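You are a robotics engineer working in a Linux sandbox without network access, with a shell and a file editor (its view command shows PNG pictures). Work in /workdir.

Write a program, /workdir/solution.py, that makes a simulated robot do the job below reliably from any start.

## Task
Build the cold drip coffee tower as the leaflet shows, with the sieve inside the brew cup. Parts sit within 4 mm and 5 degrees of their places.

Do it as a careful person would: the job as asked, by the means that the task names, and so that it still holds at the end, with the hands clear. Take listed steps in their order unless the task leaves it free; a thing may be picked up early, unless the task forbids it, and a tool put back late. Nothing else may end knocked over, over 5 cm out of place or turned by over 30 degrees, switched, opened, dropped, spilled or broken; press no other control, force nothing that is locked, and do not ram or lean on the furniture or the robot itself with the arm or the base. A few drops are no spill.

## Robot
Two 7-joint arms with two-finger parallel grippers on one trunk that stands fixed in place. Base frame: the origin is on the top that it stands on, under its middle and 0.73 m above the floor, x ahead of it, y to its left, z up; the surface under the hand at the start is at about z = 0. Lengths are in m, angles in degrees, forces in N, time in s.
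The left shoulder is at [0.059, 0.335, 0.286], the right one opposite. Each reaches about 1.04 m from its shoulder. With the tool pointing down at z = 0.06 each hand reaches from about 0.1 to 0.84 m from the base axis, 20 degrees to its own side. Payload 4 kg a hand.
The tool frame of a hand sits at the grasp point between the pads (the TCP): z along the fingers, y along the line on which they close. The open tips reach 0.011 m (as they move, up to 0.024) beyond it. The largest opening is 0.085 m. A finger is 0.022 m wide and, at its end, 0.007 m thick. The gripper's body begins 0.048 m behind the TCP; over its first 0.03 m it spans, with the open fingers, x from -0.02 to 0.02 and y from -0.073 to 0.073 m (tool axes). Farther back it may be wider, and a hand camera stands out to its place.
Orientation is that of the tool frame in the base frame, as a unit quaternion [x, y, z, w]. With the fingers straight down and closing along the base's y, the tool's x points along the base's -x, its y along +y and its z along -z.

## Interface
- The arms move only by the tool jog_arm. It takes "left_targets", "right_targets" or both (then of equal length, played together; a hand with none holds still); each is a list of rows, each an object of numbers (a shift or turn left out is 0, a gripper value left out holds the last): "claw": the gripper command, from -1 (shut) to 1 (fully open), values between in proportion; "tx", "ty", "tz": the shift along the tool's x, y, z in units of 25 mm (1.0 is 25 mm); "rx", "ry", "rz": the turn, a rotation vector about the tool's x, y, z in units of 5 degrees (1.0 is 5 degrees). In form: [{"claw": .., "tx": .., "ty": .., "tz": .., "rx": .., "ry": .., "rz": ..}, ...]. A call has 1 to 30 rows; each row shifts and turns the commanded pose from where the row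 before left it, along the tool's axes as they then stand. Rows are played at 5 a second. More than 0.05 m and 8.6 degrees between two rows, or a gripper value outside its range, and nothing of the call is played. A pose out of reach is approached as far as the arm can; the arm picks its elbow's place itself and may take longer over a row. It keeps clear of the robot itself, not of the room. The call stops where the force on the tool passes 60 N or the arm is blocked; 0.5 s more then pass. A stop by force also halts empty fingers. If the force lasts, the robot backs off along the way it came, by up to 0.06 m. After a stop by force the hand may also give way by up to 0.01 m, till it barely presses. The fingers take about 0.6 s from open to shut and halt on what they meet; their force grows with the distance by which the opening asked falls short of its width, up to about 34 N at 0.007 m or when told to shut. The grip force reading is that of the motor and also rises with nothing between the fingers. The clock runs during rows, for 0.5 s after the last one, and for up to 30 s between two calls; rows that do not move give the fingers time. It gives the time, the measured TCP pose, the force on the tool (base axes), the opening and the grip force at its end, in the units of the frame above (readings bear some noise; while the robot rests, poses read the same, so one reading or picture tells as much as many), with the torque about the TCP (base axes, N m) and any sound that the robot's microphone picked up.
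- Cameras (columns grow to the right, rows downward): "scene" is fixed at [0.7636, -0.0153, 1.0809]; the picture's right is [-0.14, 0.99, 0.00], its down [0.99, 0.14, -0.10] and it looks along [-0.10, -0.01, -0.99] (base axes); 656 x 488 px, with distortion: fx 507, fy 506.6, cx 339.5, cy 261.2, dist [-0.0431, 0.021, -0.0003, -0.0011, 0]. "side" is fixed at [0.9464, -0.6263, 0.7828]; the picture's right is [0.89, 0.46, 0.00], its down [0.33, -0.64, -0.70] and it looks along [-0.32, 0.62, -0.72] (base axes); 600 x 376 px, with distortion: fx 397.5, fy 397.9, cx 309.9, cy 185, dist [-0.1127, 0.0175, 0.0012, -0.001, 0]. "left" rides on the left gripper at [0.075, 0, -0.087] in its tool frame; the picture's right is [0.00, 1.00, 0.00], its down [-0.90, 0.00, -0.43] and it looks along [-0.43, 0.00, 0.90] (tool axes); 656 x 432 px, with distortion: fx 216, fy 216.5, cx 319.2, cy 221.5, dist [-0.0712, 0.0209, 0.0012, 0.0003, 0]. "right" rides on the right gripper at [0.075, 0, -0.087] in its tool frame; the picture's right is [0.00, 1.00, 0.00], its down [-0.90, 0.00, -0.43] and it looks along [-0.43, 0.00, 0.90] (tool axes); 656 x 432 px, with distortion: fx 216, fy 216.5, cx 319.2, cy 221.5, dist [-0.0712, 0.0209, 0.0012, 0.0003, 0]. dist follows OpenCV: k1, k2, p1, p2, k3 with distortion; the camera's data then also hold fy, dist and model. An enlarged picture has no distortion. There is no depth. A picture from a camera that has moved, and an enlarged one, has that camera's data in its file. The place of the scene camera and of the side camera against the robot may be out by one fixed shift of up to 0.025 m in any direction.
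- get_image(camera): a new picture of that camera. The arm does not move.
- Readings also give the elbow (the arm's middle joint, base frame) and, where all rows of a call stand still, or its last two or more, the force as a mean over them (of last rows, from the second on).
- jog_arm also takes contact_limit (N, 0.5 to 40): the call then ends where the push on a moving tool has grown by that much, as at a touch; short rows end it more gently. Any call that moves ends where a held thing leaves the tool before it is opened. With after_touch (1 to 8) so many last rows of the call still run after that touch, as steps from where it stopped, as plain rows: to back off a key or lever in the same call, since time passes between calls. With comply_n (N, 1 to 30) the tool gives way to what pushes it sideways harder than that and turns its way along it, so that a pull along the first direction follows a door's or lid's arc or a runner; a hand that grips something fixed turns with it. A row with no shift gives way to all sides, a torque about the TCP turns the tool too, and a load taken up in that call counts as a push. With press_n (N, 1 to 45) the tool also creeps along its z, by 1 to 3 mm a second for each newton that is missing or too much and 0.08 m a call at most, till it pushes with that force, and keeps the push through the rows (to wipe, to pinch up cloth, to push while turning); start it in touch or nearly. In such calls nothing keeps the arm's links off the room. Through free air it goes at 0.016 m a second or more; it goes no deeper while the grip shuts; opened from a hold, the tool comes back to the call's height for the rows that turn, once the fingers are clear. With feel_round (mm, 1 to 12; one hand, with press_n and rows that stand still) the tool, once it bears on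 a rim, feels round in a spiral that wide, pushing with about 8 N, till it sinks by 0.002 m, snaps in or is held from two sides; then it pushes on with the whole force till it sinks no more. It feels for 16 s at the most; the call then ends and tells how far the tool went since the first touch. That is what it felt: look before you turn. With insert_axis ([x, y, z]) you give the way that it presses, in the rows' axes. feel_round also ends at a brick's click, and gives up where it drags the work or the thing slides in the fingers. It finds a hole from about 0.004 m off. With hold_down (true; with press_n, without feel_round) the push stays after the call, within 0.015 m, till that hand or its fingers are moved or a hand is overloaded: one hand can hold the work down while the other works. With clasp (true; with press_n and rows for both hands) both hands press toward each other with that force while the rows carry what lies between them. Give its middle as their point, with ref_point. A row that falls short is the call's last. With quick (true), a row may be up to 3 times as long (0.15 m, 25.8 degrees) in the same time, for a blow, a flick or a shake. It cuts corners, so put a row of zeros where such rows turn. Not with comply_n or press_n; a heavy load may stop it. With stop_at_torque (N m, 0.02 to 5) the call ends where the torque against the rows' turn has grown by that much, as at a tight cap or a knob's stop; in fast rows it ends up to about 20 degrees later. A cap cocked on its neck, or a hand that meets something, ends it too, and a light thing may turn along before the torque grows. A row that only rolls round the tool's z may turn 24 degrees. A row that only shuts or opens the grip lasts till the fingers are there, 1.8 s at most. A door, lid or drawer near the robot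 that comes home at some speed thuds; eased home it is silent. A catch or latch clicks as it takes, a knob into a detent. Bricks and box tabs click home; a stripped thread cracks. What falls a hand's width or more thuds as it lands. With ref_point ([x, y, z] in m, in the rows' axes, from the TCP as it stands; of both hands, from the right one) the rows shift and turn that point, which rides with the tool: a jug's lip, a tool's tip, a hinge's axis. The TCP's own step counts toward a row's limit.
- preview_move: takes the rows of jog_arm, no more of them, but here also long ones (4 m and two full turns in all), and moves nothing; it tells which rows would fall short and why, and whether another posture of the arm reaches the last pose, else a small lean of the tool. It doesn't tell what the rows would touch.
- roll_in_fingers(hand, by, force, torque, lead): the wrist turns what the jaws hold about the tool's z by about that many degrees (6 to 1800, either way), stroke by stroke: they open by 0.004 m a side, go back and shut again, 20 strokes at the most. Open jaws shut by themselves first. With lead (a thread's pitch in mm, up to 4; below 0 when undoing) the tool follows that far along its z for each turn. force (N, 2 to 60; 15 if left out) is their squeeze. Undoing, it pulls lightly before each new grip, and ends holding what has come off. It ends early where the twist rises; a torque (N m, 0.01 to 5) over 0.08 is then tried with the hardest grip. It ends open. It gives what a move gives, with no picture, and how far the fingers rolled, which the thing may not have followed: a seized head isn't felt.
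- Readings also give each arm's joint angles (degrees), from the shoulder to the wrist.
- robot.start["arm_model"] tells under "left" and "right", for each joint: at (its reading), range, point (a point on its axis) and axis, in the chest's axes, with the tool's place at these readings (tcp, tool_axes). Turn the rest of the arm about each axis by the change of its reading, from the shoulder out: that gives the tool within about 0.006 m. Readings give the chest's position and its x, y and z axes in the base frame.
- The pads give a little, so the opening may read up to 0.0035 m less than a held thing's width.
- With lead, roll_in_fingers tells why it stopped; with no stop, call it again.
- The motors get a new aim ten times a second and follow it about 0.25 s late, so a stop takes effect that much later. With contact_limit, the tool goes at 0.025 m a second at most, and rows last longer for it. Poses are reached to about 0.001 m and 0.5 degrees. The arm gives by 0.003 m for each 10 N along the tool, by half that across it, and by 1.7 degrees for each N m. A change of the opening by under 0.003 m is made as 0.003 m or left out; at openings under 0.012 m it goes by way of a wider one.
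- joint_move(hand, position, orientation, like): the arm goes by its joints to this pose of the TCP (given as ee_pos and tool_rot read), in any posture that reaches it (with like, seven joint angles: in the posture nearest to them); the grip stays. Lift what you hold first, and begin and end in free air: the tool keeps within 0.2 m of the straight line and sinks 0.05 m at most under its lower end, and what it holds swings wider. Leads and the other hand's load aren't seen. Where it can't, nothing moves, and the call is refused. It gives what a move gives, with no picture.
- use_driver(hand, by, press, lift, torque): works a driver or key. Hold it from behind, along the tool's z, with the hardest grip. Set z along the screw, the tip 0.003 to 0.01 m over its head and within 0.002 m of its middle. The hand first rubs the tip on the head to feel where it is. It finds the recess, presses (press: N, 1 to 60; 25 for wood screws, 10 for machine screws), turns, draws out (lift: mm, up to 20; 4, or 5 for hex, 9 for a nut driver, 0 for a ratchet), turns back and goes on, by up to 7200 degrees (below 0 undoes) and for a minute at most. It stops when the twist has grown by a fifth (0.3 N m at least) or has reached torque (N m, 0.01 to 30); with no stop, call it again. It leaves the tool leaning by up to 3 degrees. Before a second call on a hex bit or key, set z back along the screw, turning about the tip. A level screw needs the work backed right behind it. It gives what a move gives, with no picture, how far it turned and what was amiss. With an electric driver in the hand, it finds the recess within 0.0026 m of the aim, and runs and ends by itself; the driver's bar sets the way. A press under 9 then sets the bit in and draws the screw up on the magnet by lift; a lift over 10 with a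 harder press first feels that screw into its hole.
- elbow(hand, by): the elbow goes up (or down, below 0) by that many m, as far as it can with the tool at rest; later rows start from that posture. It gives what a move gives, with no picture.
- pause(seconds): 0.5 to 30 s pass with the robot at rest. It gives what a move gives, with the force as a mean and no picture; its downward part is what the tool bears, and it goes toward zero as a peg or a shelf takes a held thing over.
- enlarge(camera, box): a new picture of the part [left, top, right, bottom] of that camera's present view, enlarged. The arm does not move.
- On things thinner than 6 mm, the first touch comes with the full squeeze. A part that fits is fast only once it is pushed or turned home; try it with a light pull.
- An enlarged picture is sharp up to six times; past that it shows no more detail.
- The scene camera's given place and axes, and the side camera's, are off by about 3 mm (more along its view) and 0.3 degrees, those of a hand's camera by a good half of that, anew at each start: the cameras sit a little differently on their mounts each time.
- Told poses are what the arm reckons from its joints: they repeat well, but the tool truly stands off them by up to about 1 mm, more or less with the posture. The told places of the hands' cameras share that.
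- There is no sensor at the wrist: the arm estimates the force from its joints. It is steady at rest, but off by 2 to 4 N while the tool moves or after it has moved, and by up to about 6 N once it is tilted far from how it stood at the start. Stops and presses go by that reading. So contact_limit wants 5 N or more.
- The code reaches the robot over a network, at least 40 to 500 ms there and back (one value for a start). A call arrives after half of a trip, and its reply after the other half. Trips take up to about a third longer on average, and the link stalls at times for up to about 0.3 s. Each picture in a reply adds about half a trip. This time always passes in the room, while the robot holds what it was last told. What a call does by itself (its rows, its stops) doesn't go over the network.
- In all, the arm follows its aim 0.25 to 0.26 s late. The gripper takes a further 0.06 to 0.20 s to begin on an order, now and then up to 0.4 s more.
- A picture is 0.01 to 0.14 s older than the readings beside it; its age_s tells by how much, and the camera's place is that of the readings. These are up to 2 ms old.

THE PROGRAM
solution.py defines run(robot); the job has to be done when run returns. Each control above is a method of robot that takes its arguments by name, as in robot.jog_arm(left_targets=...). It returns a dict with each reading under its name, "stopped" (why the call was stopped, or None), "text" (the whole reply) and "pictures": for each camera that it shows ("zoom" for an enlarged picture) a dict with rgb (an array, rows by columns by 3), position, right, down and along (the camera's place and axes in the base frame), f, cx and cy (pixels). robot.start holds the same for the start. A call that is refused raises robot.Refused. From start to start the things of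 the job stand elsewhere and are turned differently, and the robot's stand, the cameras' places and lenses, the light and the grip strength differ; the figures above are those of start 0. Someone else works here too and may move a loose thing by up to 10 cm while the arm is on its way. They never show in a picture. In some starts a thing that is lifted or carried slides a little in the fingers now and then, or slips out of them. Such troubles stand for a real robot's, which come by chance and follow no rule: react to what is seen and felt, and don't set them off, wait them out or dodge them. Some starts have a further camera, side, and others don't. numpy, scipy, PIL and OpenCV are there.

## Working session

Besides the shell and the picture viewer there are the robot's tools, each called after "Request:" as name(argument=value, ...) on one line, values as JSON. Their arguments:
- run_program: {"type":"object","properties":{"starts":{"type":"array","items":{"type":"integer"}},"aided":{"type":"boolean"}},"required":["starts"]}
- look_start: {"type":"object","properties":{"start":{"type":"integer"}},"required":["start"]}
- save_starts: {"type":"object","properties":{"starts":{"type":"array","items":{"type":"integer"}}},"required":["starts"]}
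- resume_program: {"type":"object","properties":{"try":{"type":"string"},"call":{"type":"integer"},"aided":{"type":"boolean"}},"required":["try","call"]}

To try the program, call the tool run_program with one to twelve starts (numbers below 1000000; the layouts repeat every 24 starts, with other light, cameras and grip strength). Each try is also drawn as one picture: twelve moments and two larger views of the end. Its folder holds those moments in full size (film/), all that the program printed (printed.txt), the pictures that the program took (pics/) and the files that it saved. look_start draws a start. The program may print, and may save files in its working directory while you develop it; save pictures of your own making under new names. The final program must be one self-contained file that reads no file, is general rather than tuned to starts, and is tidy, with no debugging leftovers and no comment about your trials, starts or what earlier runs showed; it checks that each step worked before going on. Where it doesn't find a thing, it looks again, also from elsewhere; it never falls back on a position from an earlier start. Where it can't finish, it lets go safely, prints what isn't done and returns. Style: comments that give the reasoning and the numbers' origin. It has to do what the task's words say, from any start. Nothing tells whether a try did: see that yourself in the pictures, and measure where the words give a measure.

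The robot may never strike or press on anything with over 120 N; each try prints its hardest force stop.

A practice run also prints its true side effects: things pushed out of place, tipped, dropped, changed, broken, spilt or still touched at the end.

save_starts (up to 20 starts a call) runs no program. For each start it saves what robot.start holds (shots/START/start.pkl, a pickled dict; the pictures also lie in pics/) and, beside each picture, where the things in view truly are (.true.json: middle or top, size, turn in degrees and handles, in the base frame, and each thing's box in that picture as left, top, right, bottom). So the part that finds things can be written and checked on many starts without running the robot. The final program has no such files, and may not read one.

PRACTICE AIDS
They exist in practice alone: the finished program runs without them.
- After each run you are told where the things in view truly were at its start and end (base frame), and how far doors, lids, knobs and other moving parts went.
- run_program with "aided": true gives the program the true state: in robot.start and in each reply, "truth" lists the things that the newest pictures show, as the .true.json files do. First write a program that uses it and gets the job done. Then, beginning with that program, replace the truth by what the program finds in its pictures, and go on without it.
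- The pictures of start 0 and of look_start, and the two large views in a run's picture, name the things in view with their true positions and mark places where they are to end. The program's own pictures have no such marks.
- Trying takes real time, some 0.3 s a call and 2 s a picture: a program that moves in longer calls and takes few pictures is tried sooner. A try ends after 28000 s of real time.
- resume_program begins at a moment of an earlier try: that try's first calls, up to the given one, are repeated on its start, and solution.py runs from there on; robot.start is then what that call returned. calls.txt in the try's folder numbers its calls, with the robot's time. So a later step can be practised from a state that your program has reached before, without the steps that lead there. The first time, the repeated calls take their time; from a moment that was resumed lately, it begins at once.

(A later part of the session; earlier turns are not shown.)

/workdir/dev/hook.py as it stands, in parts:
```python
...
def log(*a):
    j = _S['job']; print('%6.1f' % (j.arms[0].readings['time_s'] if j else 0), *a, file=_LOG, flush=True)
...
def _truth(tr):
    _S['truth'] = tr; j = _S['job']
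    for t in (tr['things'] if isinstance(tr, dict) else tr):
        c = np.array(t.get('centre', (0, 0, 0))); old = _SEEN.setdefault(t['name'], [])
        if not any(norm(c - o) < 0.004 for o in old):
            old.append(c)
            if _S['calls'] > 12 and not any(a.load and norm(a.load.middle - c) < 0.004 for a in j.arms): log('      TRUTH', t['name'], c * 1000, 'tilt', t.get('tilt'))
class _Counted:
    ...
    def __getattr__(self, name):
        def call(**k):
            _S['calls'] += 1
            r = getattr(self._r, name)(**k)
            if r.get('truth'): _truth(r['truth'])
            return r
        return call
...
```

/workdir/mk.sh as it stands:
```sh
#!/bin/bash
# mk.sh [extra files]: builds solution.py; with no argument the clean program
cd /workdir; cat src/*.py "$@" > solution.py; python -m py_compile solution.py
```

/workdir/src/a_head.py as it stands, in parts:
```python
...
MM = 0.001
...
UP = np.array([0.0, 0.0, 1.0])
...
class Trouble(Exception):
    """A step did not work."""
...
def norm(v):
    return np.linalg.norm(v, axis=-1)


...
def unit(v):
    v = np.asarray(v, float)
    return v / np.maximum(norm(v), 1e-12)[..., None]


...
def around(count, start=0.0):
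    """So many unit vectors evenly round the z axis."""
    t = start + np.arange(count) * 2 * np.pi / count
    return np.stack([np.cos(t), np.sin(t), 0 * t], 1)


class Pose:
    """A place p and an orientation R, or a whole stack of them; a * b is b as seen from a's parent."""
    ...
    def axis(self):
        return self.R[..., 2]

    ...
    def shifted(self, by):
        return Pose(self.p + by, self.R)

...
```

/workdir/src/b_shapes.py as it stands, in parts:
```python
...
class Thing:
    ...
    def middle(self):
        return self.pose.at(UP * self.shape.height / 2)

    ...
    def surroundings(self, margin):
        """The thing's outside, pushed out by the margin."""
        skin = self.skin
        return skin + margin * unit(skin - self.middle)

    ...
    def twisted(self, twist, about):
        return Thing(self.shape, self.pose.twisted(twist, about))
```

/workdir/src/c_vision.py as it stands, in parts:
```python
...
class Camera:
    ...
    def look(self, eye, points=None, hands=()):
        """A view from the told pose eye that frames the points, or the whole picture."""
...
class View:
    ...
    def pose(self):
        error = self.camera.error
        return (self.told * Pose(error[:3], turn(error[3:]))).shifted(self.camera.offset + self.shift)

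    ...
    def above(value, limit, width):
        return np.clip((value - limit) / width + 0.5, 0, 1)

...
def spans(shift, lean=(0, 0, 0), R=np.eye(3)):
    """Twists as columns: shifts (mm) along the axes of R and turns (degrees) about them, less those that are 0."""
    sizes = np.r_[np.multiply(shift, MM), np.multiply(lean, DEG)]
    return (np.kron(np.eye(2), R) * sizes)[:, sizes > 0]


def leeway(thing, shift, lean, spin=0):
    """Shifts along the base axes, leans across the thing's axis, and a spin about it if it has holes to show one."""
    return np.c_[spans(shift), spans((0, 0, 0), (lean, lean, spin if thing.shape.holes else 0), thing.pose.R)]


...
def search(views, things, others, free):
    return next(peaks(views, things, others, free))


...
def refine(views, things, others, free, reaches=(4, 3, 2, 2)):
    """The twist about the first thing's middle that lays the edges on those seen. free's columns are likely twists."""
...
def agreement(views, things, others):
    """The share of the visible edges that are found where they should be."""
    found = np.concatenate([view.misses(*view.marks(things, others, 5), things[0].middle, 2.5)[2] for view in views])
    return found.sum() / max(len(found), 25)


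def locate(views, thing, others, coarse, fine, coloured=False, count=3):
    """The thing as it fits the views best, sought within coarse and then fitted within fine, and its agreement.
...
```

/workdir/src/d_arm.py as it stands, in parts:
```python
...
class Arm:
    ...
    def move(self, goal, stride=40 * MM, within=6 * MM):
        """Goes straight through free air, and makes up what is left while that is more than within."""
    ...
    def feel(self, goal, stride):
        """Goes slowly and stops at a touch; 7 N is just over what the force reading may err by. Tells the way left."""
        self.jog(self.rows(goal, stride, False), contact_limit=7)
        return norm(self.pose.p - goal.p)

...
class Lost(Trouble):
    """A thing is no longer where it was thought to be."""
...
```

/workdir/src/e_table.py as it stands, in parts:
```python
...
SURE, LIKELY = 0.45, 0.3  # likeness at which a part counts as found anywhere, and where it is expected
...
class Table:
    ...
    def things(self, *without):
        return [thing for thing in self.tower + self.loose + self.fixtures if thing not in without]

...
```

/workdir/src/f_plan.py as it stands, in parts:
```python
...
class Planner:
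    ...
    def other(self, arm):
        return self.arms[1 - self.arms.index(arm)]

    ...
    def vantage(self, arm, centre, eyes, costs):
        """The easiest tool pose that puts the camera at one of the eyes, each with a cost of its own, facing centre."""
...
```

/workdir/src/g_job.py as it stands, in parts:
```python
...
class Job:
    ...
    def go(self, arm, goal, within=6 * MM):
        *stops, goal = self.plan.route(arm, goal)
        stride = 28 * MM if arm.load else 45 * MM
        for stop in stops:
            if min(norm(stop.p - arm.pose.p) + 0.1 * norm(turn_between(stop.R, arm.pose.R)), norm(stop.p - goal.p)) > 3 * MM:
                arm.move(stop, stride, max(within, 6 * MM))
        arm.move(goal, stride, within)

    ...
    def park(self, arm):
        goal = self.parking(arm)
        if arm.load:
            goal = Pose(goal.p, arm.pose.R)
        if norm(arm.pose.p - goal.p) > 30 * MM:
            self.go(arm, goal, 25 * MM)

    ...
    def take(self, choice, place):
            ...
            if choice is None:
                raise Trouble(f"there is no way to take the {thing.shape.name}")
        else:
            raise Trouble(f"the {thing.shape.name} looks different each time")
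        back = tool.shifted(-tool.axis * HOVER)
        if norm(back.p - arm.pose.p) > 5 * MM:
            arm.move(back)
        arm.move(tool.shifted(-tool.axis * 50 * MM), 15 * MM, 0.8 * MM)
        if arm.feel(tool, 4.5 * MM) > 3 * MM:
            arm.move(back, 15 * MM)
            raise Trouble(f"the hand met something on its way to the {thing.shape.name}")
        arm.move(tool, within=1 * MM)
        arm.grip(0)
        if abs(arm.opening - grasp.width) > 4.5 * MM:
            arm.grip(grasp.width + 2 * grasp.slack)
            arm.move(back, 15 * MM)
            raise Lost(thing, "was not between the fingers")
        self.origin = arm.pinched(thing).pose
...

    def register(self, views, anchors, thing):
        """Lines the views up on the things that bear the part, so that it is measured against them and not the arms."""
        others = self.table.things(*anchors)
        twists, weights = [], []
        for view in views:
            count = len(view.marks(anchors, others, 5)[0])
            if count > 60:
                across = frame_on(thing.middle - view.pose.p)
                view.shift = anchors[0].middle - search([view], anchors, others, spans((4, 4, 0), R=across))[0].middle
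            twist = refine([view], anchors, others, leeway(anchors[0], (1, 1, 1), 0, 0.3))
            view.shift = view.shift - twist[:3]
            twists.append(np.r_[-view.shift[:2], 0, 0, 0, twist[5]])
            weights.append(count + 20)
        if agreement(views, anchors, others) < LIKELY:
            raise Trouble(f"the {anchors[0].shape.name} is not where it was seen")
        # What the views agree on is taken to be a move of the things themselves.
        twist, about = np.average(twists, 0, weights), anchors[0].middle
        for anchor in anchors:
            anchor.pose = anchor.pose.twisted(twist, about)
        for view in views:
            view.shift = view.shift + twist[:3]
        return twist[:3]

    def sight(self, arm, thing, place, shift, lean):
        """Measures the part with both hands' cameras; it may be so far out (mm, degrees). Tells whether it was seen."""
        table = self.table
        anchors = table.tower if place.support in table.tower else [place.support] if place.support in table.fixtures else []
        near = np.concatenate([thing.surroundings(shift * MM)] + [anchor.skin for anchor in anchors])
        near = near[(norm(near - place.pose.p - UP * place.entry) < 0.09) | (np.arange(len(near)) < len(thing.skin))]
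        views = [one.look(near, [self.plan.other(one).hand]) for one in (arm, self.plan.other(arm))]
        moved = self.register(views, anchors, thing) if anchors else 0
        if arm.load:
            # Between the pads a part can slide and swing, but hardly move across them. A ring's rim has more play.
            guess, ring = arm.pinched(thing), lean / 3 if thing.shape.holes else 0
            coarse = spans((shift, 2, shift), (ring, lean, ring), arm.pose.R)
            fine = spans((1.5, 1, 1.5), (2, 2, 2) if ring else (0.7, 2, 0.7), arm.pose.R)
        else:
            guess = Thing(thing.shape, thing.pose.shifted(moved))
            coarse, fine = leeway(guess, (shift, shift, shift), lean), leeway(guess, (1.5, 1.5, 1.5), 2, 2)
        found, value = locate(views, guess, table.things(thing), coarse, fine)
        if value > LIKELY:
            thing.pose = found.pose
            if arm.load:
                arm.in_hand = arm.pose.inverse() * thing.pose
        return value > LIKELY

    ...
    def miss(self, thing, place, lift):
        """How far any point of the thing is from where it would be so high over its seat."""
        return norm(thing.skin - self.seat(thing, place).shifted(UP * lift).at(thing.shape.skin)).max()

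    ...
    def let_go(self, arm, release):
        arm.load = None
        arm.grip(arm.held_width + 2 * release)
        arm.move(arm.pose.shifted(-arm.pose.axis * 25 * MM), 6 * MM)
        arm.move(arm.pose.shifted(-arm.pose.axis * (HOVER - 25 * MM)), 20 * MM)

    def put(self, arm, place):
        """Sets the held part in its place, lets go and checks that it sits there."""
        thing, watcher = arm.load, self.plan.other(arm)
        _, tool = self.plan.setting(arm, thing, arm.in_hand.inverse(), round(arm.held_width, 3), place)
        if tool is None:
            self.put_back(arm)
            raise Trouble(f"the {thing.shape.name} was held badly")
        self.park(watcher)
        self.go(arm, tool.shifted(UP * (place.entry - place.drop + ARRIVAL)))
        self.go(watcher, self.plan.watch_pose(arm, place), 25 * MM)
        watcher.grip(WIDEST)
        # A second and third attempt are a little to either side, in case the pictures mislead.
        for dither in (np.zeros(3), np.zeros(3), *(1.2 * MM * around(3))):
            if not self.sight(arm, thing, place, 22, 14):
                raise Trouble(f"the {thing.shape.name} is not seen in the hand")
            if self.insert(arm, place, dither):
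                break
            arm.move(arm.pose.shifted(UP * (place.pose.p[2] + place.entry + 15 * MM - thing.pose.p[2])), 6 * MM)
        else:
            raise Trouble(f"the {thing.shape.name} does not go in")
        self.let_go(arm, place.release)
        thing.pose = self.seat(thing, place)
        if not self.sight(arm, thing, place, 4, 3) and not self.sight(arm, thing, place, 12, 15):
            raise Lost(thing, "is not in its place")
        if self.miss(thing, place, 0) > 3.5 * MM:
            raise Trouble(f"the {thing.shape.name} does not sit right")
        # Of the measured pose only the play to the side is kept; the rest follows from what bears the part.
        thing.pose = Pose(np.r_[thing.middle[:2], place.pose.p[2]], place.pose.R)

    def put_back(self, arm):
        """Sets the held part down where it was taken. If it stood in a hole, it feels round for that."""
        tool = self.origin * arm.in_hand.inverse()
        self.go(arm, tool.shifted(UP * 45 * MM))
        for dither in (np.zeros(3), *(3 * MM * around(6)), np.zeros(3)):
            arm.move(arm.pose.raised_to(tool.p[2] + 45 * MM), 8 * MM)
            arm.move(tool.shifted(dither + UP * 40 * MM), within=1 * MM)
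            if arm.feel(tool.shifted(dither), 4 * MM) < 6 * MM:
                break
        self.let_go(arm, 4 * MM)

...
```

```bash
cd /workdir; cat > ed.py <<'E'
def sub(f,a,b,n=1):
    f='/workdir/src/'+f; s=open(f).read(); assert s.count(a)>=1,(f,a); assert n==0 or s.count(a)==n,(f,a,s.count(a)); open(f,'w').write(s.replace(a,b))
def between(f,a,b,new):
    f='/workdir/src/'+f; s=open(f).read(); assert s.count(a)==1,(f,a,s.count(a)); i=s.index(a); j=s.index(b,i); open(f,'w').write(s[:i]+new+s[j:])
E
python - <<'E'
from ed import *
between('g_job.py','    def register(self','    def sight(self','''    def register(self, views):
        """Lines the views up on the tower, so that a part is measured against it and not against the arms.

        What the views agree on is taken to be a move of the tower itself, which is returned.
        """
        tower, others = self.table.tower, self.table.things(*self.table.tower)
        about, fits = tower[0].middle, []
        for start in (tower, search(views, tower, others, spans((5, 5, 0)))):
            twist = refine(views, start, others, leeway(tower[0], (1, 1, 1), 0, 0.3)) * (1, 1, 0, 0, 0, 1)
            fits.append([thing.twisted(twist, start[0].middle) for thing in start])
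        found = max(fits, key=lambda fit: agreement(views, fit, others) + 0.04 * (fit is fits[0]))
        for view in views:
            view.shift = -refine([view], found, others, spans((0.7, 0.7, 1)))[:3]
        if agreement(views, found, others) < LIKELY:
            raise Trouble("the tower is not where it was seen")
        for thing, there in zip(tower, found):
            thing.pose = there.pose
        return tower[0].middle - about

''')
sub('g_job.py','''        anchors = table.tower if place.support in table.tower else [place.support] if place.support in table.fixtures else []
''','''        anchors = table.tower if place.support in table.tower else []
''')
sub('g_job.py','moved = self.register(views, anchors, thing) if anchors else 0','moved = self.register(views) if anchors else 0')
sub('g_job.py','''        if arm.feel(tool, 4.5 * MM) > 3 * MM:
''','''        view = arm.look(thing.surroundings(10 * MM))
        if locate([view], thing, self.table.things(thing), spans((2, 2, 0)), spans((1, 1, 1)), count=1)[1] < LIKELY:
            arm.move(back, 15 * MM)
            raise Lost(thing, "has just been moved")
        if arm.feel(tool, 4.5 * MM) > 3 * MM:
''')
between('g_job.py','''        self.let_go(arm, place.release)
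''','    def put_back(','''        # The play of the joints would add up from storey to storey, so a part is eased toward the base's own axis.
        off = (self.table.tower[0].middle - thing.middle) * (1, 1, 0)
        if 0.7 * MM < norm(off) < 5 * MM:
            arm.move(arm.pose.shifted(unit(off) * min(norm(off), 2 * MM)))
        self.let_go(arm, place.release)
        self.check(arm, thing, place)

    def check(self, arm, thing, place):
        """Makes sure that the part sits in its place. The cup hides the sieve from all but a view from above."""
        seat = self.seat(thing, place)
        for attempt in range(3):
            thing.pose = seat
            if attempt:
                eyes = thing.middle + 0.3 * UP + 0.05 * attempt * around(8)
                self.park(self.plan.other(arm))
                self.go(arm, self.plan.vantage(arm, thing.middle, eyes, np.zeros(8)), 25 * MM)
            seen = self.sight(arm, thing, place, 4, 3) or self.sight(arm, thing, place, 12, 15)
            if seen and self.miss(thing, place, 0) < 3.5 * MM:
                # Of the measured pose only the play to the side is kept; the rest follows from what bears the part.
                thing.pose = Pose(np.r_[thing.middle[:2], place.pose.p[2]], place.pose.R)
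                return
        raise Trouble(f"the {thing.shape.name} does not sit right") if seen else Lost(thing, "is not in its place")

''')
E
sed -n '/def put(self/,/def check/p' src/g_job.py
cat > sm.py <<'E'
# sm.py RUN : compact summary of all starts of a run
import sys,glob,re,numpy as np
for d in sorted(glob.glob(f'/workdir/runs/{sys.argv[1]}_*'),key=lambda s:int(s.split('start')[-1])):
    try: L=open(d+'/log.txt').read().split('\n')
    except OSError: continue
    pl=[l for l in L if 'PLACED' in l]
    print('==',d.split('/')[-1],len(pl),'placed',[l for l in L if 'END' in l], 'insertFalse',sum('insert False' in l for l in L))
    last='ready'
    for l in L:
        if 'PLACED' in l: last=' '.join(l.split()[2:4]).split('[')[0]
        if re.search('TROUBLE|TEXT|Traceback|Error|insert False',l): print('   ',l[:150],'| after',last)
E
sed -i 's/and not any(a.load and norm(a.load.middle - c) < 0.004 for a in j.arms)/and not any(norm(x.middle - c) < 0.004 for x in j.table.things()) and not any(a.load and norm(a.load.middle - c) < 0.004 for a in j.arms)/' dev/hook.py
python - <<'E'
s=open('/workdir/dev/hook.py').read()
s=s.replace("""            if r.get('truth'): _truth(r['truth'])
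""","""            if _S.get('pending'): _truth(_S.pop('pending'))
            if r.get('truth'): _S['pending'] = r['truth']; _S['truth'] = r['truth']
""")
s=s.replace("""            _S['calls'] += 1
            r = getattr(self._r, name)(**k)
            if _S.get('pending'): _truth(_S.pop('pending'))
""","""            _S['calls'] += 1
            if _S.get('pending'): _truth(_S.pop('pending'))
            r = getattr(self._r, name)(**k)
""")
s=s.replace("""        c = np.array(t.get('centre', (0, 0, 0))); old""","""        if t['name'] in ('green counter mat', 'platter'): continue
        c = np.array(t.get('centre', (0, 0, 0))); old""")
open('/workdir/dev/hook.py','w').write(s)
E
./mk.sh dev/hook.py
```

```text
    def put(self, arm, place):
        """Sets the held part in its place, lets go and checks that it sits there."""
        thing, watcher = arm.load, self.plan.other(arm)
        _, tool = self.plan.setting(arm, thing, arm.in_hand.inverse(), round(arm.held_width, 3), place)
        if tool is None:
            self.put_back(arm)
            raise Trouble(f"the {thing.shape.name} was held badly")
        self.park(watcher)
        self.go(arm, tool.shifted(UP * (place.entry - place.drop + ARRIVAL)))
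        self.go(watcher, self.plan.watch_pose(arm, place), 25 * MM)
        watcher.grip(WIDEST)
        # A second and third attempt are a little to either side, in case the pictures mislead.
        for dither in (np.zeros(3), np.zeros(3), *(1.2 * MM * around(3))):
            if not self.sight(arm, thing, place, 22, 14):
                raise Trouble(f"the {thing.shape.name} is not seen in the hand")
            if self.insert(arm, place, dither):
                break
            arm.move(arm.pose.shifted(UP * (place.pose.p[2] + place.entry + 15 * MM - thing.pose.p[2])), 6 * MM)
        else:
            raise Trouble(f"the {thing.shape.name} does not go in")
        # The play of the joints would add up from storey to storey, so a part is eased toward the base's own axis.
        off = (self.table.tower[0].middle - thing.middle) * (1, 1, 0)
        if 0.7 * MM < norm(off) < 5 * MM:
            arm.move(arm.pose.shifted(unit(off) * min(norm(off), 2 * MM)))
        self.let_go(arm, place.release)
        self.check(arm, thing, place)

    def check(self, arm, thing, place):
```

```bash
cd /workdir; python - <<'E'
from ed import *
sub('g_job.py','''                self.park(self.plan.other(arm))
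                self.go(arm, self.plan.vantage(arm, thing.middle, eyes''','''                self.go(arm, self.plan.vantage(arm, thing.middle, eyes''')
E
./mk.sh dev/hook.py; df -h /workdir | tail -1; du -sh runs
```

```text
/dev/vda        252G  2.7G   79G   4% /
1.1G	runs
```

Request:
run_program(starts=[0,5,6,8,9,10,11,12,13,14,15,16], aided=true)

```text
start 0: the program did not end by itself; ended at 45 s after 21 calls; force stops 0; side effects: none; picture: runs/016_start0/film.png
truly, at the start (base frame, m): long post middle [0.695, -0.275, 0.085], turned 90.0 degrees; short post middle [0.695, 0.225, 0.058], turned 90.0 degrees; long post middle [0.695, -0.335, 0.085], turned 90.0 degrees; short post middle [0.695, 0.285, 0.058], turned 90.0 degrees; long post middle [0.695, -0.395, 0.085], turned 90.0 degrees; short post middle [0.695, 0.345, 0.058], turned 90.0 degrees; wooden ring middle [0.525, -0.345, 0.023], turned 90.0 degrees; wooden ring middle [0.525, 0.295, 0.023], turned 90.0 degrees; small carafe middle [0.498, -0.217, 0.049], turned 110.0 degrees; steel brew cup middle [0.59, -0.19, 0.038], turned 90.0 degrees; coffee sieve middle [0.675, -0.218, 0.03], turned -175.0 degrees; white drip dish middle [0.616, 0.116, 0.019], turned -119.0 degrees; blue water reservoir middle [0.567, 0.088, 0.041], turned 167.0 degrees; reservoir lid middle [0.719, 0.133, 0.018], turned -106.0 degrees; brass valve rod middle [0.704, 0.026, 0.057], turned 90.0 degrees; tower base middle [0.55, -0.025, 0.021], turned 90.0 degrees
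truly, at the end (base frame, m): long post middle [0.695, -0.275, 0.085], turned 90.0 degrees; short post middle [0.695, 0.225, 0.058], turned 90.0 degrees; long post middle [0.695, -0.335, 0.085], turned 90.0 degrees; short post middle [0.695, 0.285, 0.058], turned 90.0 degrees; long post middle [0.695, -0.395, 0.085], turned 90.0 degrees; short post middle [0.695, 0.345, 0.058], turned 90.0 degrees; wooden ring middle [0.525, -0.345, 0.023], turned 90.0 degrees; wooden ring middle [0.525, 0.295, 0.023], turned 90.0 degrees; small carafe middle [0.498, -0.217, 0.049], turned 110.0 degrees; steel brew cup middle [0.59, -0.19, 0.038], turned 90.0 degrees; coffee sieve middle [0.675, -0.218, 0.03], turned -175.0 degrees; white drip dish middle [0.616, 0.116, 0.019], turned -119.0 degrees; blue water reservoir middle [0.567, 0.088, 0.041], turned 167.0 degrees; reservoir lid middle [0.719, 0.133, 0.018], turned -106.0 degrees; brass valve rod middle [0.704, 0.026, 0.057], turned 90.0 degrees

start 5: the program ran to its end; ended at 1318 s after 640 calls; force stops 0; side effects: none; picture: runs/016_start5/film.png
truly, at the start (base frame, m): long post middle [0.695, -0.175, 0.085], turned 90.0 degrees; short post middle [0.695, 0.325, 0.058], turned 90.0 degrees; long post middle [0.695, -0.235, 0.085], turned 90.0 degrees; short post middle [0.695, 0.385, 0.058], turned 90.0 degrees; long post middle [0.695, -0.295, 0.085], turned 90.0 degrees; short post middle [0.695, 0.445, 0.058], turned 90.0 degrees; wooden ring middle [0.525, -0.245, 0.023], turned 90.0 degrees; wooden ring middle [0.525, 0.395, 0.023], turned 90.0 degrees; small carafe middle [0.48, -0.09, 0.049], turned 90.0 degrees; steel brew cup middle [0.615, -0.06, 0.038], turned 109.0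 degrees; coffee sieve middle [0.706, 0.018, 0.03], turned -42.0 degrees; white drip dish middle [0.585, 0.267, 0.019], turned -169.0 degrees; blue water reservoir middle [0.483, 0.203, 0.061], turned -97.0 degrees; reservoir lid middle [0.721, 0.243, 0.018], turned 116.0 degrees; brass valve rod middle [0.704, 0.126, 0.057], turned 90.0 degrees; coffee tower leaflet middle [0.24, -0.052, 0.133], turned 90.0 degrees
truly, at the end (base frame, m): long post middle [0.58, 0.127, 0.09], turned 120.0 degrees; short post middle [0.58, 0.127, 0.202], turned 44.0 degrees; long post middle [0.58, 0.023, 0.09], turned 90.0 degrees; short post middle [0.489, 0.075, 0.202], turned 60.0 degrees; long post middle [0.49, 0.075, 0.09], turned 121.0 degrees; short post middle [0.58, 0.023, 0.202], turned 30.0 degrees; wooden ring middle [0.549, 0.075, 0.242], turned 89.0 degrees; wooden ring middle [0.55, 0.075, 0.148], turned -30.0 degrees; small carafe middle [0.549, 0.075, 0.069], turned 105.0 degrees; steel brew cup middle [0.55, 0.076, 0.15], turned 93.0 degrees; coffee sieve middle [0.55, 0.076, 0.146], turned -150.0 degrees; white drip dish middle [0.549, 0.076, 0.184], turned 159.0 degrees; blue water reservoir middle [0.549, 0.075, 0.269], turned -127.0 degrees; reservoir lid middle [0.549, 0.076, 0.324], turned 87.0 degrees; brass valve rod middle [0.549, 0.076, 0.302], turned 135.0 degrees
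The tower is built.

start 6: the program ran to its end; ended at 1272 s after 646 calls; force stops 0; side effects: none; picture: runs/016_start6/film.png
truly, at the start (base frame, m): long post middle [0.695, -0.275, 0.085], turned 90.0 degrees; short post middle [0.695, 0.225, 0.058], turned 90.0 degrees; long post middle [0.695, -0.335, 0.085], turned 90.0 degrees; short post middle [0.695, 0.285, 0.058], turned 90.0 degrees; long post middle [0.695, -0.395, 0.085], turned 90.0 degrees; short post middle [0.695, 0.345, 0.058], turned 90.0 degrees; wooden ring middle [0.525, -0.345, 0.023], turned 90.0 degrees; wooden ring middle [0.525, 0.295, 0.023], turned 90.0 degrees; small carafe middle [0.478, -0.215, 0.049], turned -158.0 degrees; steel brew cup middle [0.59, -0.19, 0.038], turned 90.0 degrees; coffee sieve middle [0.702, -0.107, 0.03], turned -83.0 degrees; white drip dish middle [0.585, 0.151, 0.019], turned -155.0 degrees; blue water reservoir middle [0.483, 0.101, 0.06], turned 14.0 degrees; reservoir lid middle [0.683, 0.113, 0.018], turned 1.0 degrees; brass valve rod middle [0.704, 0.026, 0.057], turned 90.0 degrees; tower base middle [0.55, -0.025, 0.021], turned 90.0 degrees
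truly, at the end (base frame, m): long post middle [0.58, 0.027, 0.09], turned 121.0 degrees; short post middle [0.49, -0.025, 0.202], turned 60.0 degrees; long post middle [0.58, -0.077, 0.09], turned 90.0 degrees; short post middle [0.58, 0.027, 0.202], turned 90.0 degrees; long post middle [0.49, -0.025, 0.09], turned 135.0 degrees; short post middle [0.58, -0.077, 0.202], turned 75.0 degrees; wooden ring middle [0.55, -0.025, 0.148], turned 90.0 degrees; wooden ring middle [0.549, -0.026, 0.242], turned 90.0 degrees; small carafe middle [0.55, -0.026, 0.069], turned -144.0 degrees; steel brew cup middle [0.549, -0.026, 0.15], turned 105.0 degrees; coffee sieve middle [0.549, -0.025, 0.146], turned -68.0 degrees; white drip dish middle [0.549, -0.025, 0.184], turned -169.0 degrees; blue water reservoir middle [0.549, -0.026, 0.269], turned -16.0 degrees; reservoir lid middle [0.548, -0.027, 0.324], turned 16.0 degrees; brass valve rod middle [0.547, -0.027, 0.302], turned 120.0 degrees
The tower is built.

start 8: the program ran to its end; ended at 1211 s after 581 calls; force stops 0; side effects: none; picture: runs/016_start8/film.png
truly, at the start (base frame, m): long post middle [0.695, -0.275, 0.085], turned 90.0 degrees; short post middle [0.695, 0.225, 0.058], turned 90.0 degrees; long post middle [0.695, -0.335, 0.085], turned 90.0 degrees; short post middle [0.695, 0.285, 0.058], turned 90.0 degrees; long post middle [0.695, -0.395, 0.085], turned 90.0 degrees; short post middle [0.695, 0.345, 0.058], turned 90.0 degrees; wooden ring middle [0.525, -0.345, 0.023], turned 90.0 degrees; wooden ring middle [0.525, 0.295, 0.023], turned 90.0 degrees; small carafe middle [0.508, -0.217, 0.049], turned -93.0 degrees; steel brew cup middle [0.59, -0.19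, 0.038], turned 90.0 degrees; coffee sieve middle [0.691, -0.086, 0.03], turned 92.0 degrees; white drip dish middle [0.625, 0.131, 0.019], turned 169.0 degrees; blue water reservoir middle [0.48, 0.14, 0.061], turned 90.0 degrees; reservoir lid middle [0.708, 0.147, 0.018], turned -101.0 degrees; brass valve rod middle [0.704, 0.026, 0.057], turned 90.0 degrees; coffee tower leaflet middle [0.278, -0.172, 0.133], turned 95.0 degrees
truly, at the end (base frame, m): long post middle [0.58, 0.027, 0.09], turned 121.0 degrees; short post middle [0.58, 0.027, 0.202], turned 91.0 degrees; long post middle [0.58, -0.077, 0.09], turned 90.0 degrees; short post middle [0.489, -0.025, 0.202], turned 46.0 degrees; long post middle [0.49, -0.025, 0.09], turned 135.0 degrees; short post middle [0.58, -0.077, 0.202], turned 67.0 degrees; wooden ring middle [0.55, -0.025, 0.148], turned 90.0 degrees; wooden ring middle [0.55, -0.025, 0.242], turned -149.0 degrees; small carafe middle [0.55, -0.025, 0.069], turned -62.0 degrees; steel brew cup middle [0.55, -0.025, 0.15], turned 105.0 degrees; coffee sieve middle [0.55, -0.026, 0.146], turned 139.0 degrees; white drip dish middle [0.55, -0.025, 0.184], turned 139.0 degrees; blue water reservoir middle [0.549, -0.025, 0.269], turned 61.0 degrees; reservoir lid middle [0.548, -0.025, 0.324], turned -116.0 degrees; brass valve rod middle [0.548, -0.025, 0.302], turned 106.0 degrees
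The tower is built.

start 9: the simulator could not run this start; take another

start 10: the simulator could not run this start; take another

start 11: the program ran to its end; ended at 1238 s after 531 calls; force stops 0; side effects: none; picture: runs/016_start11/film.png
truly, at the start (base frame, m): long post middle [0.695, -0.175, 0.085], turned 90.0 degrees; short post middle [0.695, 0.325, 0.058], turned 90.0 degrees; long post middle [0.695, -0.235, 0.085], turned 90.0 degrees; short post middle [0.695, 0.385, 0.058], turned 90.0 degrees; long post middle [0.695, -0.295, 0.085], turned 90.0 degrees; short post middle [0.695, 0.445, 0.058], turned 90.0 degrees; wooden ring middle [0.525, -0.245, 0.023], turned 90.0 degrees; wooden ring middle [0.525, 0.395, 0.023], turned 90.0 degrees; small carafe middle [0.484, -0.116, 0.049], turned -99.0 degrees; steel brew cup middle [0.617, -0.114, 0.038], turned 4.0 degrees; coffee sieve middle [0.712, -0.127, 0.03], turned -95.0 degrees; white drip dish middle [0.624, 0.231, 0.019], turned -168.0 degrees; blue water reservoir middle [0.578, 0.182, 0.037], turned -116.0 degrees; reservoir lid middle [0.71, 0.261, 0.018], turned 0.0 degrees; brass valve rod middle [0.704, 0.126, 0.057], turned 90.0 degrees; tower base middle [0.55, 0.075, 0.021], turned 90.0 degrees
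truly, at the end (base frame, m): long post middle [0.49, 0.075, 0.09], turned 120.0 degrees; short post middle [0.58, 0.024, 0.202], turned 44.0 degrees; long post middle [0.58, 0.127, 0.09], turned 105.0 degrees; short post middle [0.581, 0.127, 0.202], turned 44.0 degrees; long post middle [0.58, 0.023, 0.09], turned 105.0 degrees; short post middle [0.489, 0.075, 0.202], turned 60.0 degrees; wooden ring middle [0.55, 0.075, 0.242], turned -151.0 degrees; wooden ring middle [0.55, 0.075, 0.148], turned 90.0 degrees; small carafe middle [0.549, 0.076, 0.069], turned 142.0 degrees; steel brew cup middle [0.55, 0.075, 0.15], turned 33.0 degrees; coffee sieve middle [0.549, 0.076, 0.146], turned 22.0 degrees; white drip dish middle [0.55, 0.075, 0.184], turned 147.0 degrees; blue water reservoir middle [0.578, 0.182, 0.037], turned -116.0 degrees; reservoir lid middle [0.71, 0.261, 0.018], turned 0.0 degrees; brass valve rod middle [0.704, 0.126, 0.057], turned 90.0 degrees
Trouble: there is no way to take the reservoir.
Trouble: there is no way to take the reservoir.
Trouble: there is no way to take the reservoir.
Trouble: there is no way to take the reservoir.
Trouble: there is no way to take the reservoir.
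Trouble: there is no way to take the reservoir.
Trouble: there is no way to take the reservoir.
Trouble: there is no way to take the reservoir.
Trouble: there is no way to take the reservoir.
Trouble: there is no way to take the reservoir.
Trouble: there is no way to take the reservoir.
Not in place: reservoir, lid, rod.

start 12: the program ran to its end; ended at 1318 s after 590 calls; force stops 0; side effects: none; picture: runs/016_start12/film.png
truly, at the start (base frame, m): long post middle [0.695, -0.325, 0.085], turned 90.0 degrees; short post middle [0.695, 0.175, 0.058], turned 90.0 degrees; long post middle [0.695, -0.385, 0.085], turned 90.0 degrees; short post middle [0.695, 0.235, 0.058], turned 90.0 degrees; long post middle [0.695, -0.445, 0.085], turned 90.0 degrees; short post middle [0.695, 0.295, 0.058], turned 90.0 degrees; wooden ring middle [0.525, -0.395, 0.023], turned 90.0 degrees; wooden ring middle [0.525, 0.245, 0.023], turned 90.0 degrees; small carafe middle [0.48, -0.24, 0.049], turned 90.0 degrees; steel brew cup middle [0.563, -0.253, 0.038], turned 90.0 degrees; coffee sieve middle [0.703, -0.165, 0.03], turned 68.0 degrees; white drip dish middle [0.588, 0.06, 0.019], turned 87.0 degrees; blue water reservoir middle [0.48, 0.09, 0.061], turned 90.0 degrees; reservoir lid middle [0.725, 0.099, 0.018], turned 53.0 degrees; brass valve rod middle [0.704, -0.024, 0.057], turned 90.0 degrees; coffee tower leaflet middle [0.238, -0.259, 0.133], turned 90.0 degrees
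truly, at the end (base frame, m): long post middle [0.58, -0.024, 0.09], turned 122.0 degrees; short post middle [0.58, -0.024, 0.202], turned 104.0 degrees; long post middle [0.579, -0.127, 0.09], turned 90.0 degrees; short post middle [0.49, -0.074, 0.202], turned 60.0 degrees; long post middle [0.49, -0.075, 0.09], turned 135.0 degrees; short post middle [0.579, -0.127, 0.202], turned 76.0 degrees; wooden ring middle [0.55, -0.076, 0.148], turned -150.0 degrees; wooden ring middle [0.55, -0.076, 0.242], turned -150.0 degrees; small carafe middle [0.55, -0.075, 0.069], turned 120.0 degrees; steel brew cup middle [0.55, -0.076, 0.15], turned 91.0 degrees; coffee sieve middle [0.55, -0.075, 0.146], turned 80.0 degrees; white drip dish middle [0.549, -0.075, 0.184], turned 58.0 degrees; blue water reservoir middle [0.55, -0.076, 0.269], turned 75.0 degrees; reservoir lid middle [0.55, -0.077, 0.324], turned -7.0 degrees; brass valve rod middle [0.55, -0.076, 0.302], turned 119.0 degrees; coffee tower leaflet middle [0.238, -0.259, 0.133], turned 90.0 degrees
The tower is built.

start 13: the program ran to its end; ended at 1329 s after 634 calls; force stops 0; side effects: none; picture: runs/016_start13/film.png
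truly, at the start (base frame, m): long post middle [0.695, -0.175, 0.085], turned 90.0 degrees; short post middle [0.695, 0.325, 0.058], turned 90.0 degrees; long post middle [0.695, -0.235, 0.085], turned 90.0 degrees; short post middle [0.695, 0.385, 0.058], turned 90.0 degrees; long post middle [0.695, -0.295, 0.085], turned 90.0 degrees; short post middle [0.695, 0.445, 0.058], turned 90.0 degrees; wooden ring middle [0.525, -0.245, 0.023], turned 90.0 degrees; wooden ring middle [0.525, 0.395, 0.023], turned 90.0 degrees; small carafe middle [0.48, -0.09, 0.049], turned 90.0 degrees; steel brew cup middle [0.61, -0.103, 0.038], turned 113.0 degrees; coffee sieve middle [0.696, -0.114, 0.03], turned -75.0 degrees; white drip dish middle [0.595, 0.198, 0.019], turned -91.0 degrees; blue water reservoir middle [0.478, 0.228, 0.061], turned -42.0 degrees; reservoir lid middle [0.733, 0.24, 0.018], turned -95.0 degrees; brass valve rod middle [0.704, 0.126, 0.057], turned 90.0 degrees; tower base middle [0.55, 0.075, 0.021], turned 90.0 degrees
truly, at the end (base frame, m): long post middle [0.58, 0.024, 0.09], turned 90.0 degrees; short post middle [0.58, 0.024, 0.202], turned 45.0 degrees; long post middle [0.579, 0.128, 0.09], turned 75.0 degrees; short post middle [0.579, 0.128, 0.202], turned 46.0 degrees; long post middle [0.489, 0.075, 0.09], turned 121.0 degrees; short post middle [0.489, 0.076, 0.202], turned 60.0 degrees; wooden ring middle [0.549, 0.075, 0.242], turned -150.0 degrees; wooden ring middle [0.549, 0.076, 0.148], turned 91.0 degrees; small carafe middle [0.55, 0.077, 0.069], turned 60.0 degrees; steel brew cup middle [0.549, 0.076, 0.15], turned 129.0 degrees; coffee sieve middle [0.549, 0.077, 0.146], turned 75.0 degrees; white drip dish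 middle [0.548, 0.076, 0.184], turned -121.0 degrees; blue water reservoir middle [0.548, 0.075, 0.269], turned -75.0 degrees; reservoir lid middle [0.548, 0.076, 0.324], turned -126.0 degrees; brass valve rod middle [0.548, 0.076, 0.302], turned 135.0 degrees
Trouble: the right arm has no clear way to [ 0.69 -0.28  0.14].
Trouble: the right arm has no clear way to [ 0.69 -0.28  0.14].
Trouble: the right arm has no clear way to [ 0.69 -0.28  0.14].
The tower is built.

start 14: the simulator could not run this start; take another

start 15: the simulator could not run this start; take another

start 16: the simulator could not run this start; take another
```

```bash
cd /workdir; ls runs | grep 016; python sm.py 016; tail -5 runs/016_start0/log.txt | cut -c1-200; cat runs/016_start0/printed.txt | tail; ls runs/016_start0 runs/016_start9 2>&1| head -30; free -m; dmesg 2>/dev/null | tail -5
```

```text
016_start0
016_start10
016_start11
016_start12
016_start13
016_start14
016_start15
016_start16
016_start5
016_start6
016_start8
016_start9
== 016_start0 0 placed [] insertFalse 0
== 016_start5 15 placed ['1317.4 END real 2054'] insertFalse 0
== 016_start6 15 placed ['1272.1 END real 2043'] insertFalse 0
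== 016_start8 15 placed ['1211.4 END real 1940'] insertFalse 0
== 016_start9 0 placed [] insertFalse 0
== 016_start10 0 placed [] insertFalse 0
== 016_start11 12 placed ['1160.1 END real 1936'] insertFalse 0
     115.7 TROUBLE there is no way to take the reservoir | after ready
     115.7 TROUBLE there is no way to take the reservoir | after ready
     115.7 TROUBLE there is no way to take the reservoir | after ready
    1139.1 TROUBLE there is no way to take the reservoir | after ring 
    1160.1 TROUBLE there is no way to take the reservoir | after ring 
    1160.1 TROUBLE there is no way to take the reservoir | after ring 
    1160.1 TROUBLE there is no way to take the reservoir | after ring 
    1160.1 TROUBLE there is no way to take the reservoir | after ring 
    1160.1 TROUBLE there is no way to take the reservoir | after ring 
    1160.1 TROUBLE there is no way to take the reservoir | after ring 
    1160.1 TROUBLE there is no way to take the reservoir | after ring 
== 016_start12 15 placed ['1317.9 END real 2037'] insertFalse 0
== 016_start13 15 placed ['1328.5 END real 2106'] insertFalse 0
     136.5 TROUBLE the right arm has no clear way to [ 0.69 -0.28  0.14] | after ready
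     146.0 TROUBLE the right arm has no clear way to [ 0.69 -0.28  0.14] | after ready
     146.0 TROUBLE the right arm has no clear way to [ 0.69 -0.28  0.14] | after ready
== 016_start14 0 placed [] insertFalse 0
== 016_start15 0 placed [] insertFalse 0
== 016_start16 0 placed [] insertFalse 0
  37.7 calibrate left base [550.2 -25.4   7.8] tilt 0.0 [ 1.49 -0.38 -2.07] [-0.35 -0.09 -0.02] [0.82 0.87 0.83 0.86] [-0.11 -0.05  0.07] [ 0.01  0.14 -0.18] [ 0.12 -0.09  0.04] [-0.02 -0.01  0.08]
runs/016_start0:
calls.txt
film
film.png
log.txt
pics
printed.txt
solution.py

runs/016_start9:
log.txt
pics
printed.txt
solution.py
               total        used        free      shared  buff/cache   available
Mem:            3984         377        3006          13         831        3606
Swap:              0           0           0
```

```bash
cd /workdir; sed -n 1,32p runs/016_start13/log.txt | cut -c1-150; echo; grep -A3 "gather" runs/016_start11/log.txt | grep -E "gather|reser" | cut -c1-150; grep stand runs/016_start11/log.txt; echo; awk '$1>=1080' runs/016_start6/log.txt | grep -v -E "move (left|right)|SNAP|confirm|grip" | cut -c1-175
```

```text
  38.8 calibrate left base [549.8  75.2   7. ] tilt 0.0 [-0.48 -2.79 -4.09] [-0.23 -0.05  0.05] [0.84 0.93 0.88 0.91] [ 0.13 -0.13  0.22] [-0.17 -0.04
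  67.5 calibrate right base [549.7  75.2   7.4] tilt 0.0 [ 1.11  1.41 -1.5 ] [-0.23  0.07 -0.02] [0.84 0.94 0.86 0.85] [-0.04 -0.05  0.21] [ 0.15  0.0
  74.9 gather d001 13.3s missing []
  74.9     ring [ 525.1 -245.    19.4] tilt 0.0 0.83
  74.9     ring [525.9 395.8  17.8] tilt 0.0 0.82
  74.9     reservoir [477.7 228.9   7.4] tilt 0.0 0.72
  74.9     carafe [479.7 -90.    8.2] tilt 0.0 0.80
  74.9     cup [ 610.  -103.3    8.2] tilt 0.0 0.80
  74.9     dish [593.4 199.4   8.3] tilt 0.0 0.57
  74.9     lid [734.1 240.4   8.5] tilt 0.0 0.73
  74.9     sieve [ 695.8 -115.     6.9] tilt 0.0 0.79
  74.9     long post [ 694.5 -176.2    6.4] tilt 0.0 0.88
  74.9     long post [ 694.4 -236.6    6.4] tilt 0.0 0.86
  74.9     long post [ 694.4 -296.8    7. ] tilt 0.0 0.84
  74.9     short post [695.7 326.    6.4] tilt 0.0 0.83
  74.9     short post [695.7 386.3   6.1] tilt 0.0 0.82
  74.9     short post [695.8 446.5   6.1] tilt 0.0 0.76
  74.9     rod [704.  126.4   5.8] tilt 0.0 0.66
  74.9 stand stand [ 688.5 -278.2    5.9] tilt 0.0
  74.9 SNAP s0033_ready.pkl
  74.9 CHOOSE ('right', 'reservoir [477.7 228.9   7.4] tilt 0.0', 'tilt 15', array([ 1.04,  0.  , 91.38]), 'slack', 0.008, 'cost 0.93') 0.6s
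 106.0   grip right 76.0 -> 76.4 0.1
 117.6   locate d002 reservoir [477.8 229.    7.5] tilt 0.2 moved [0.25 0.02 0.17] 0.2deg agr [0.85 0.87] shifts [0. 0. 0.] [0. 0. 0.] 0.5s
 117.6   confirm - [('ring', 0.5), ('dish', 0.76)]  []
 125.0   locate d003 reservoir [478.2 228.8   8.1] tilt 0.2 moved [ 0.42 -0.2   0.56] 0.0deg agr [0.86] shifts [0. 0. 0.] 0.1s
 129.0   feel right left 1.1 F [ 0.9  0.1 -0.4] j [ 44  55 -18  63  17  49  -2] 
 133.7   grip right 0.0 -> 58.3 31.0
 136.5 TROUBLE the right arm has no clear way to [ 0.69 -0.28  0.14]
 136.5 SNAP s0050_survey.pkl
 144.7       TRUTH blue water reservoir [ 420. -516.  299.] tilt 2
 146.0     move right [ 0.42 -0.52  0.34] err 3.9 mm 0.38 deg j [-53  15 -19  85 -10  82  96] pred [  9  82 -95] strain 0.00
 146.0   confirm - [('ring', 0.78), ('ring', 0.86), ('carafe', 0.81), ('cup', 0.77), ('dish', 0.69), ('lid', 0.79), ('sieve', 0.71), ('long post', 0.8

 115.7 gather d001 12.7s missing ['reservoir']
 115.7 gather d002 2.3s missing []
 115.7     reservoir [532.8 204.3  44.8] tilt 91.7 0.68
 115.7 stand stand [480.1 241.2  11.6] tilt 0.0

1085.6   feel right left 1.1 F [-1.8 -2.3 -0.2] j [ 20  33 -24  64  15  78 -11] 
1085.6   locate d084 reservoir [548.7 -26.4 218.6] tilt 0.1 moved [-0.23  0.05 -0.04] 0.4deg agr [0.8  0.76] shifts [0.13 0.16 0.01] [-0.24 -0.58  0.59] 0.5s
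1085.6   insert True miss 1.3
1098.9   locate d085 reservoir [548.7 -25.9 218.3] tilt 0.4 moved [-0.41  0.12  0.02] 0.4deg agr [0.76 0.75] shifts [ 0.17  0.11 -0.16] [-0.38 -0.81  0.52] 0.5s
1098.9 PLACED reservoir [549.1 -25.8 218.3] tilt 0.0 cpu 8 real 1828
1098.9 CHOOSE ('left', 'lid [683.9 112.9   8.7] tilt 0.0', 'tilt 22', array([ 1.51,  0.  , 30.23]), 'slack', 0.008, 'cost 3.39') 3.0s
1118.2   locate d086 lid [683.5 112.8   8.7] tilt 0.3 moved [-0.35 -0.17  0.03] 0.3deg agr [0.91 0.93] shifts [0. 0. 0.] [0. 0. 0.] 0.4s
1121.8   locate d087 lid [683.6 112.3   9.4] tilt 0.3 moved [ 0.07 -0.47  0.62] 0.0deg agr [0.98] shifts [0. 0. 0.] 0.1s
1125.5   feel left left 0.9 F [1.  1.8 1.2] j [  9  54  -4  77 -22  36  65] 
1146.8   locate d088 lid [549.6 -26.5 351.4] tilt 1.0 moved [ 0.18 -0.21 -0.05] 0.6deg agr [0.87 0.86] shifts [-0.01  0.04 -0.07] [0.83 0.6  0.64] 0.4s
1152.0   locate d089 lid [549.  -26.1 328.4] tilt 0.3 moved [-0.09  0.03  0.39] 0.8deg agr [0.89 0.84] shifts [-0.08  0.08 -0.05] [-0.05 -0.14  1.34] 0.4s
1160.7   feel left left 0.9 F [1.3 0.6 1. ] j [38 25  7 72 -9 62 16] 
1160.7   locate d090 lid [548.2 -25.6 315.7] tilt 0.7 moved [-0.62 -0.29 -0.41] 1.1deg agr [0.88 0.79] shifts [-0.48 -0.2  -0.45] [-0.49 -0.56  1.25] 0.4s
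1160.7   insert True miss 1.0
1172.3   locate d091 lid [547.9 -25.9 315.4] tilt 0.4 moved [-0.7  -0.35  0.08] 0.4deg agr [0.93 0.88] shifts [-0.02 -0.05  0.01] [-0.16 -0.07  1.42] 0.4s
1172.3 PLACED lid [547.9 -26.  315.3] tilt 0.0 cpu 12 real 1918
1172.3 CHOOSE ('left', 'rod [705.   25.5   6.6] tilt 0.0', 'tilt 30', array([  4.72,   0.  , 109.68]), 'slack', 0.008, 'cost 3.31') 4.7s
1198.0   locate d092 rod [704.5  25.4   9.4] tilt 0.7 moved [-0.77  0.3   2.75] 0.7deg agr [0.74 0.78] shifts [0. 0. 0.] [0. 0. 0.] 0.4s
1203.4   locate d093 rod [704.4  25.1   6.7] tilt 0.7 moved [-0.12 -0.31 -2.61] 0.0deg agr [0.9] shifts [0. 0. 0.] 0.1s
1207.0   feel left left 1.6 F [1.1 1.1 2.2] j [ 10  55  -7  64 -28  50  77] 
1229.7   locate d094 rod [548.9 -26.2 362.5] tilt 0.4 moved [ 0.42 -0.36 -1.63] 0.2deg agr [0.79 0.85] shifts [-0.01 -0.06 -0.27] [0.44 0.23 1.29] 0.4s
1234.7   locate d095 rod [547.9 -26.9 340.5] tilt 0.2 moved [-0.17 -0.25  0.2 ] 0.1deg agr [0.82 0.84] shifts [-0.12 -0.01  0.  ] [0.41 0.12 1.17] 0.5s
1251.1   feel left left 0.9 F [1.2 1.5 3.4] j [ 38  19   8  81 -11  52  18] 
1251.1   locate d096 rod [546.9 -25.  252.8] tilt 0.5 moved [-0.71 -0.03 -0.92] 0.7deg agr [0.8  0.69] shifts [ 0.22 -0.17 -0.77] [-0.78 -1.15  1.16] 0.3s
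1251.1   insert True miss 2.5
1261.4   locate d097 rod [546.6 -26.8 254.4] tilt 0.5 moved [-0.45 -0.42  1.13] 0.5deg agr [0.76 0.63] shifts [-0.36 -0.46 -0.29] [-0.16 -0.7   1.47] 0.4s
1261.4 PLACED rod [546.9 -27.2 253.3] tilt 0.0 cpu 14 real 2037
1272.1 END real 2043
```

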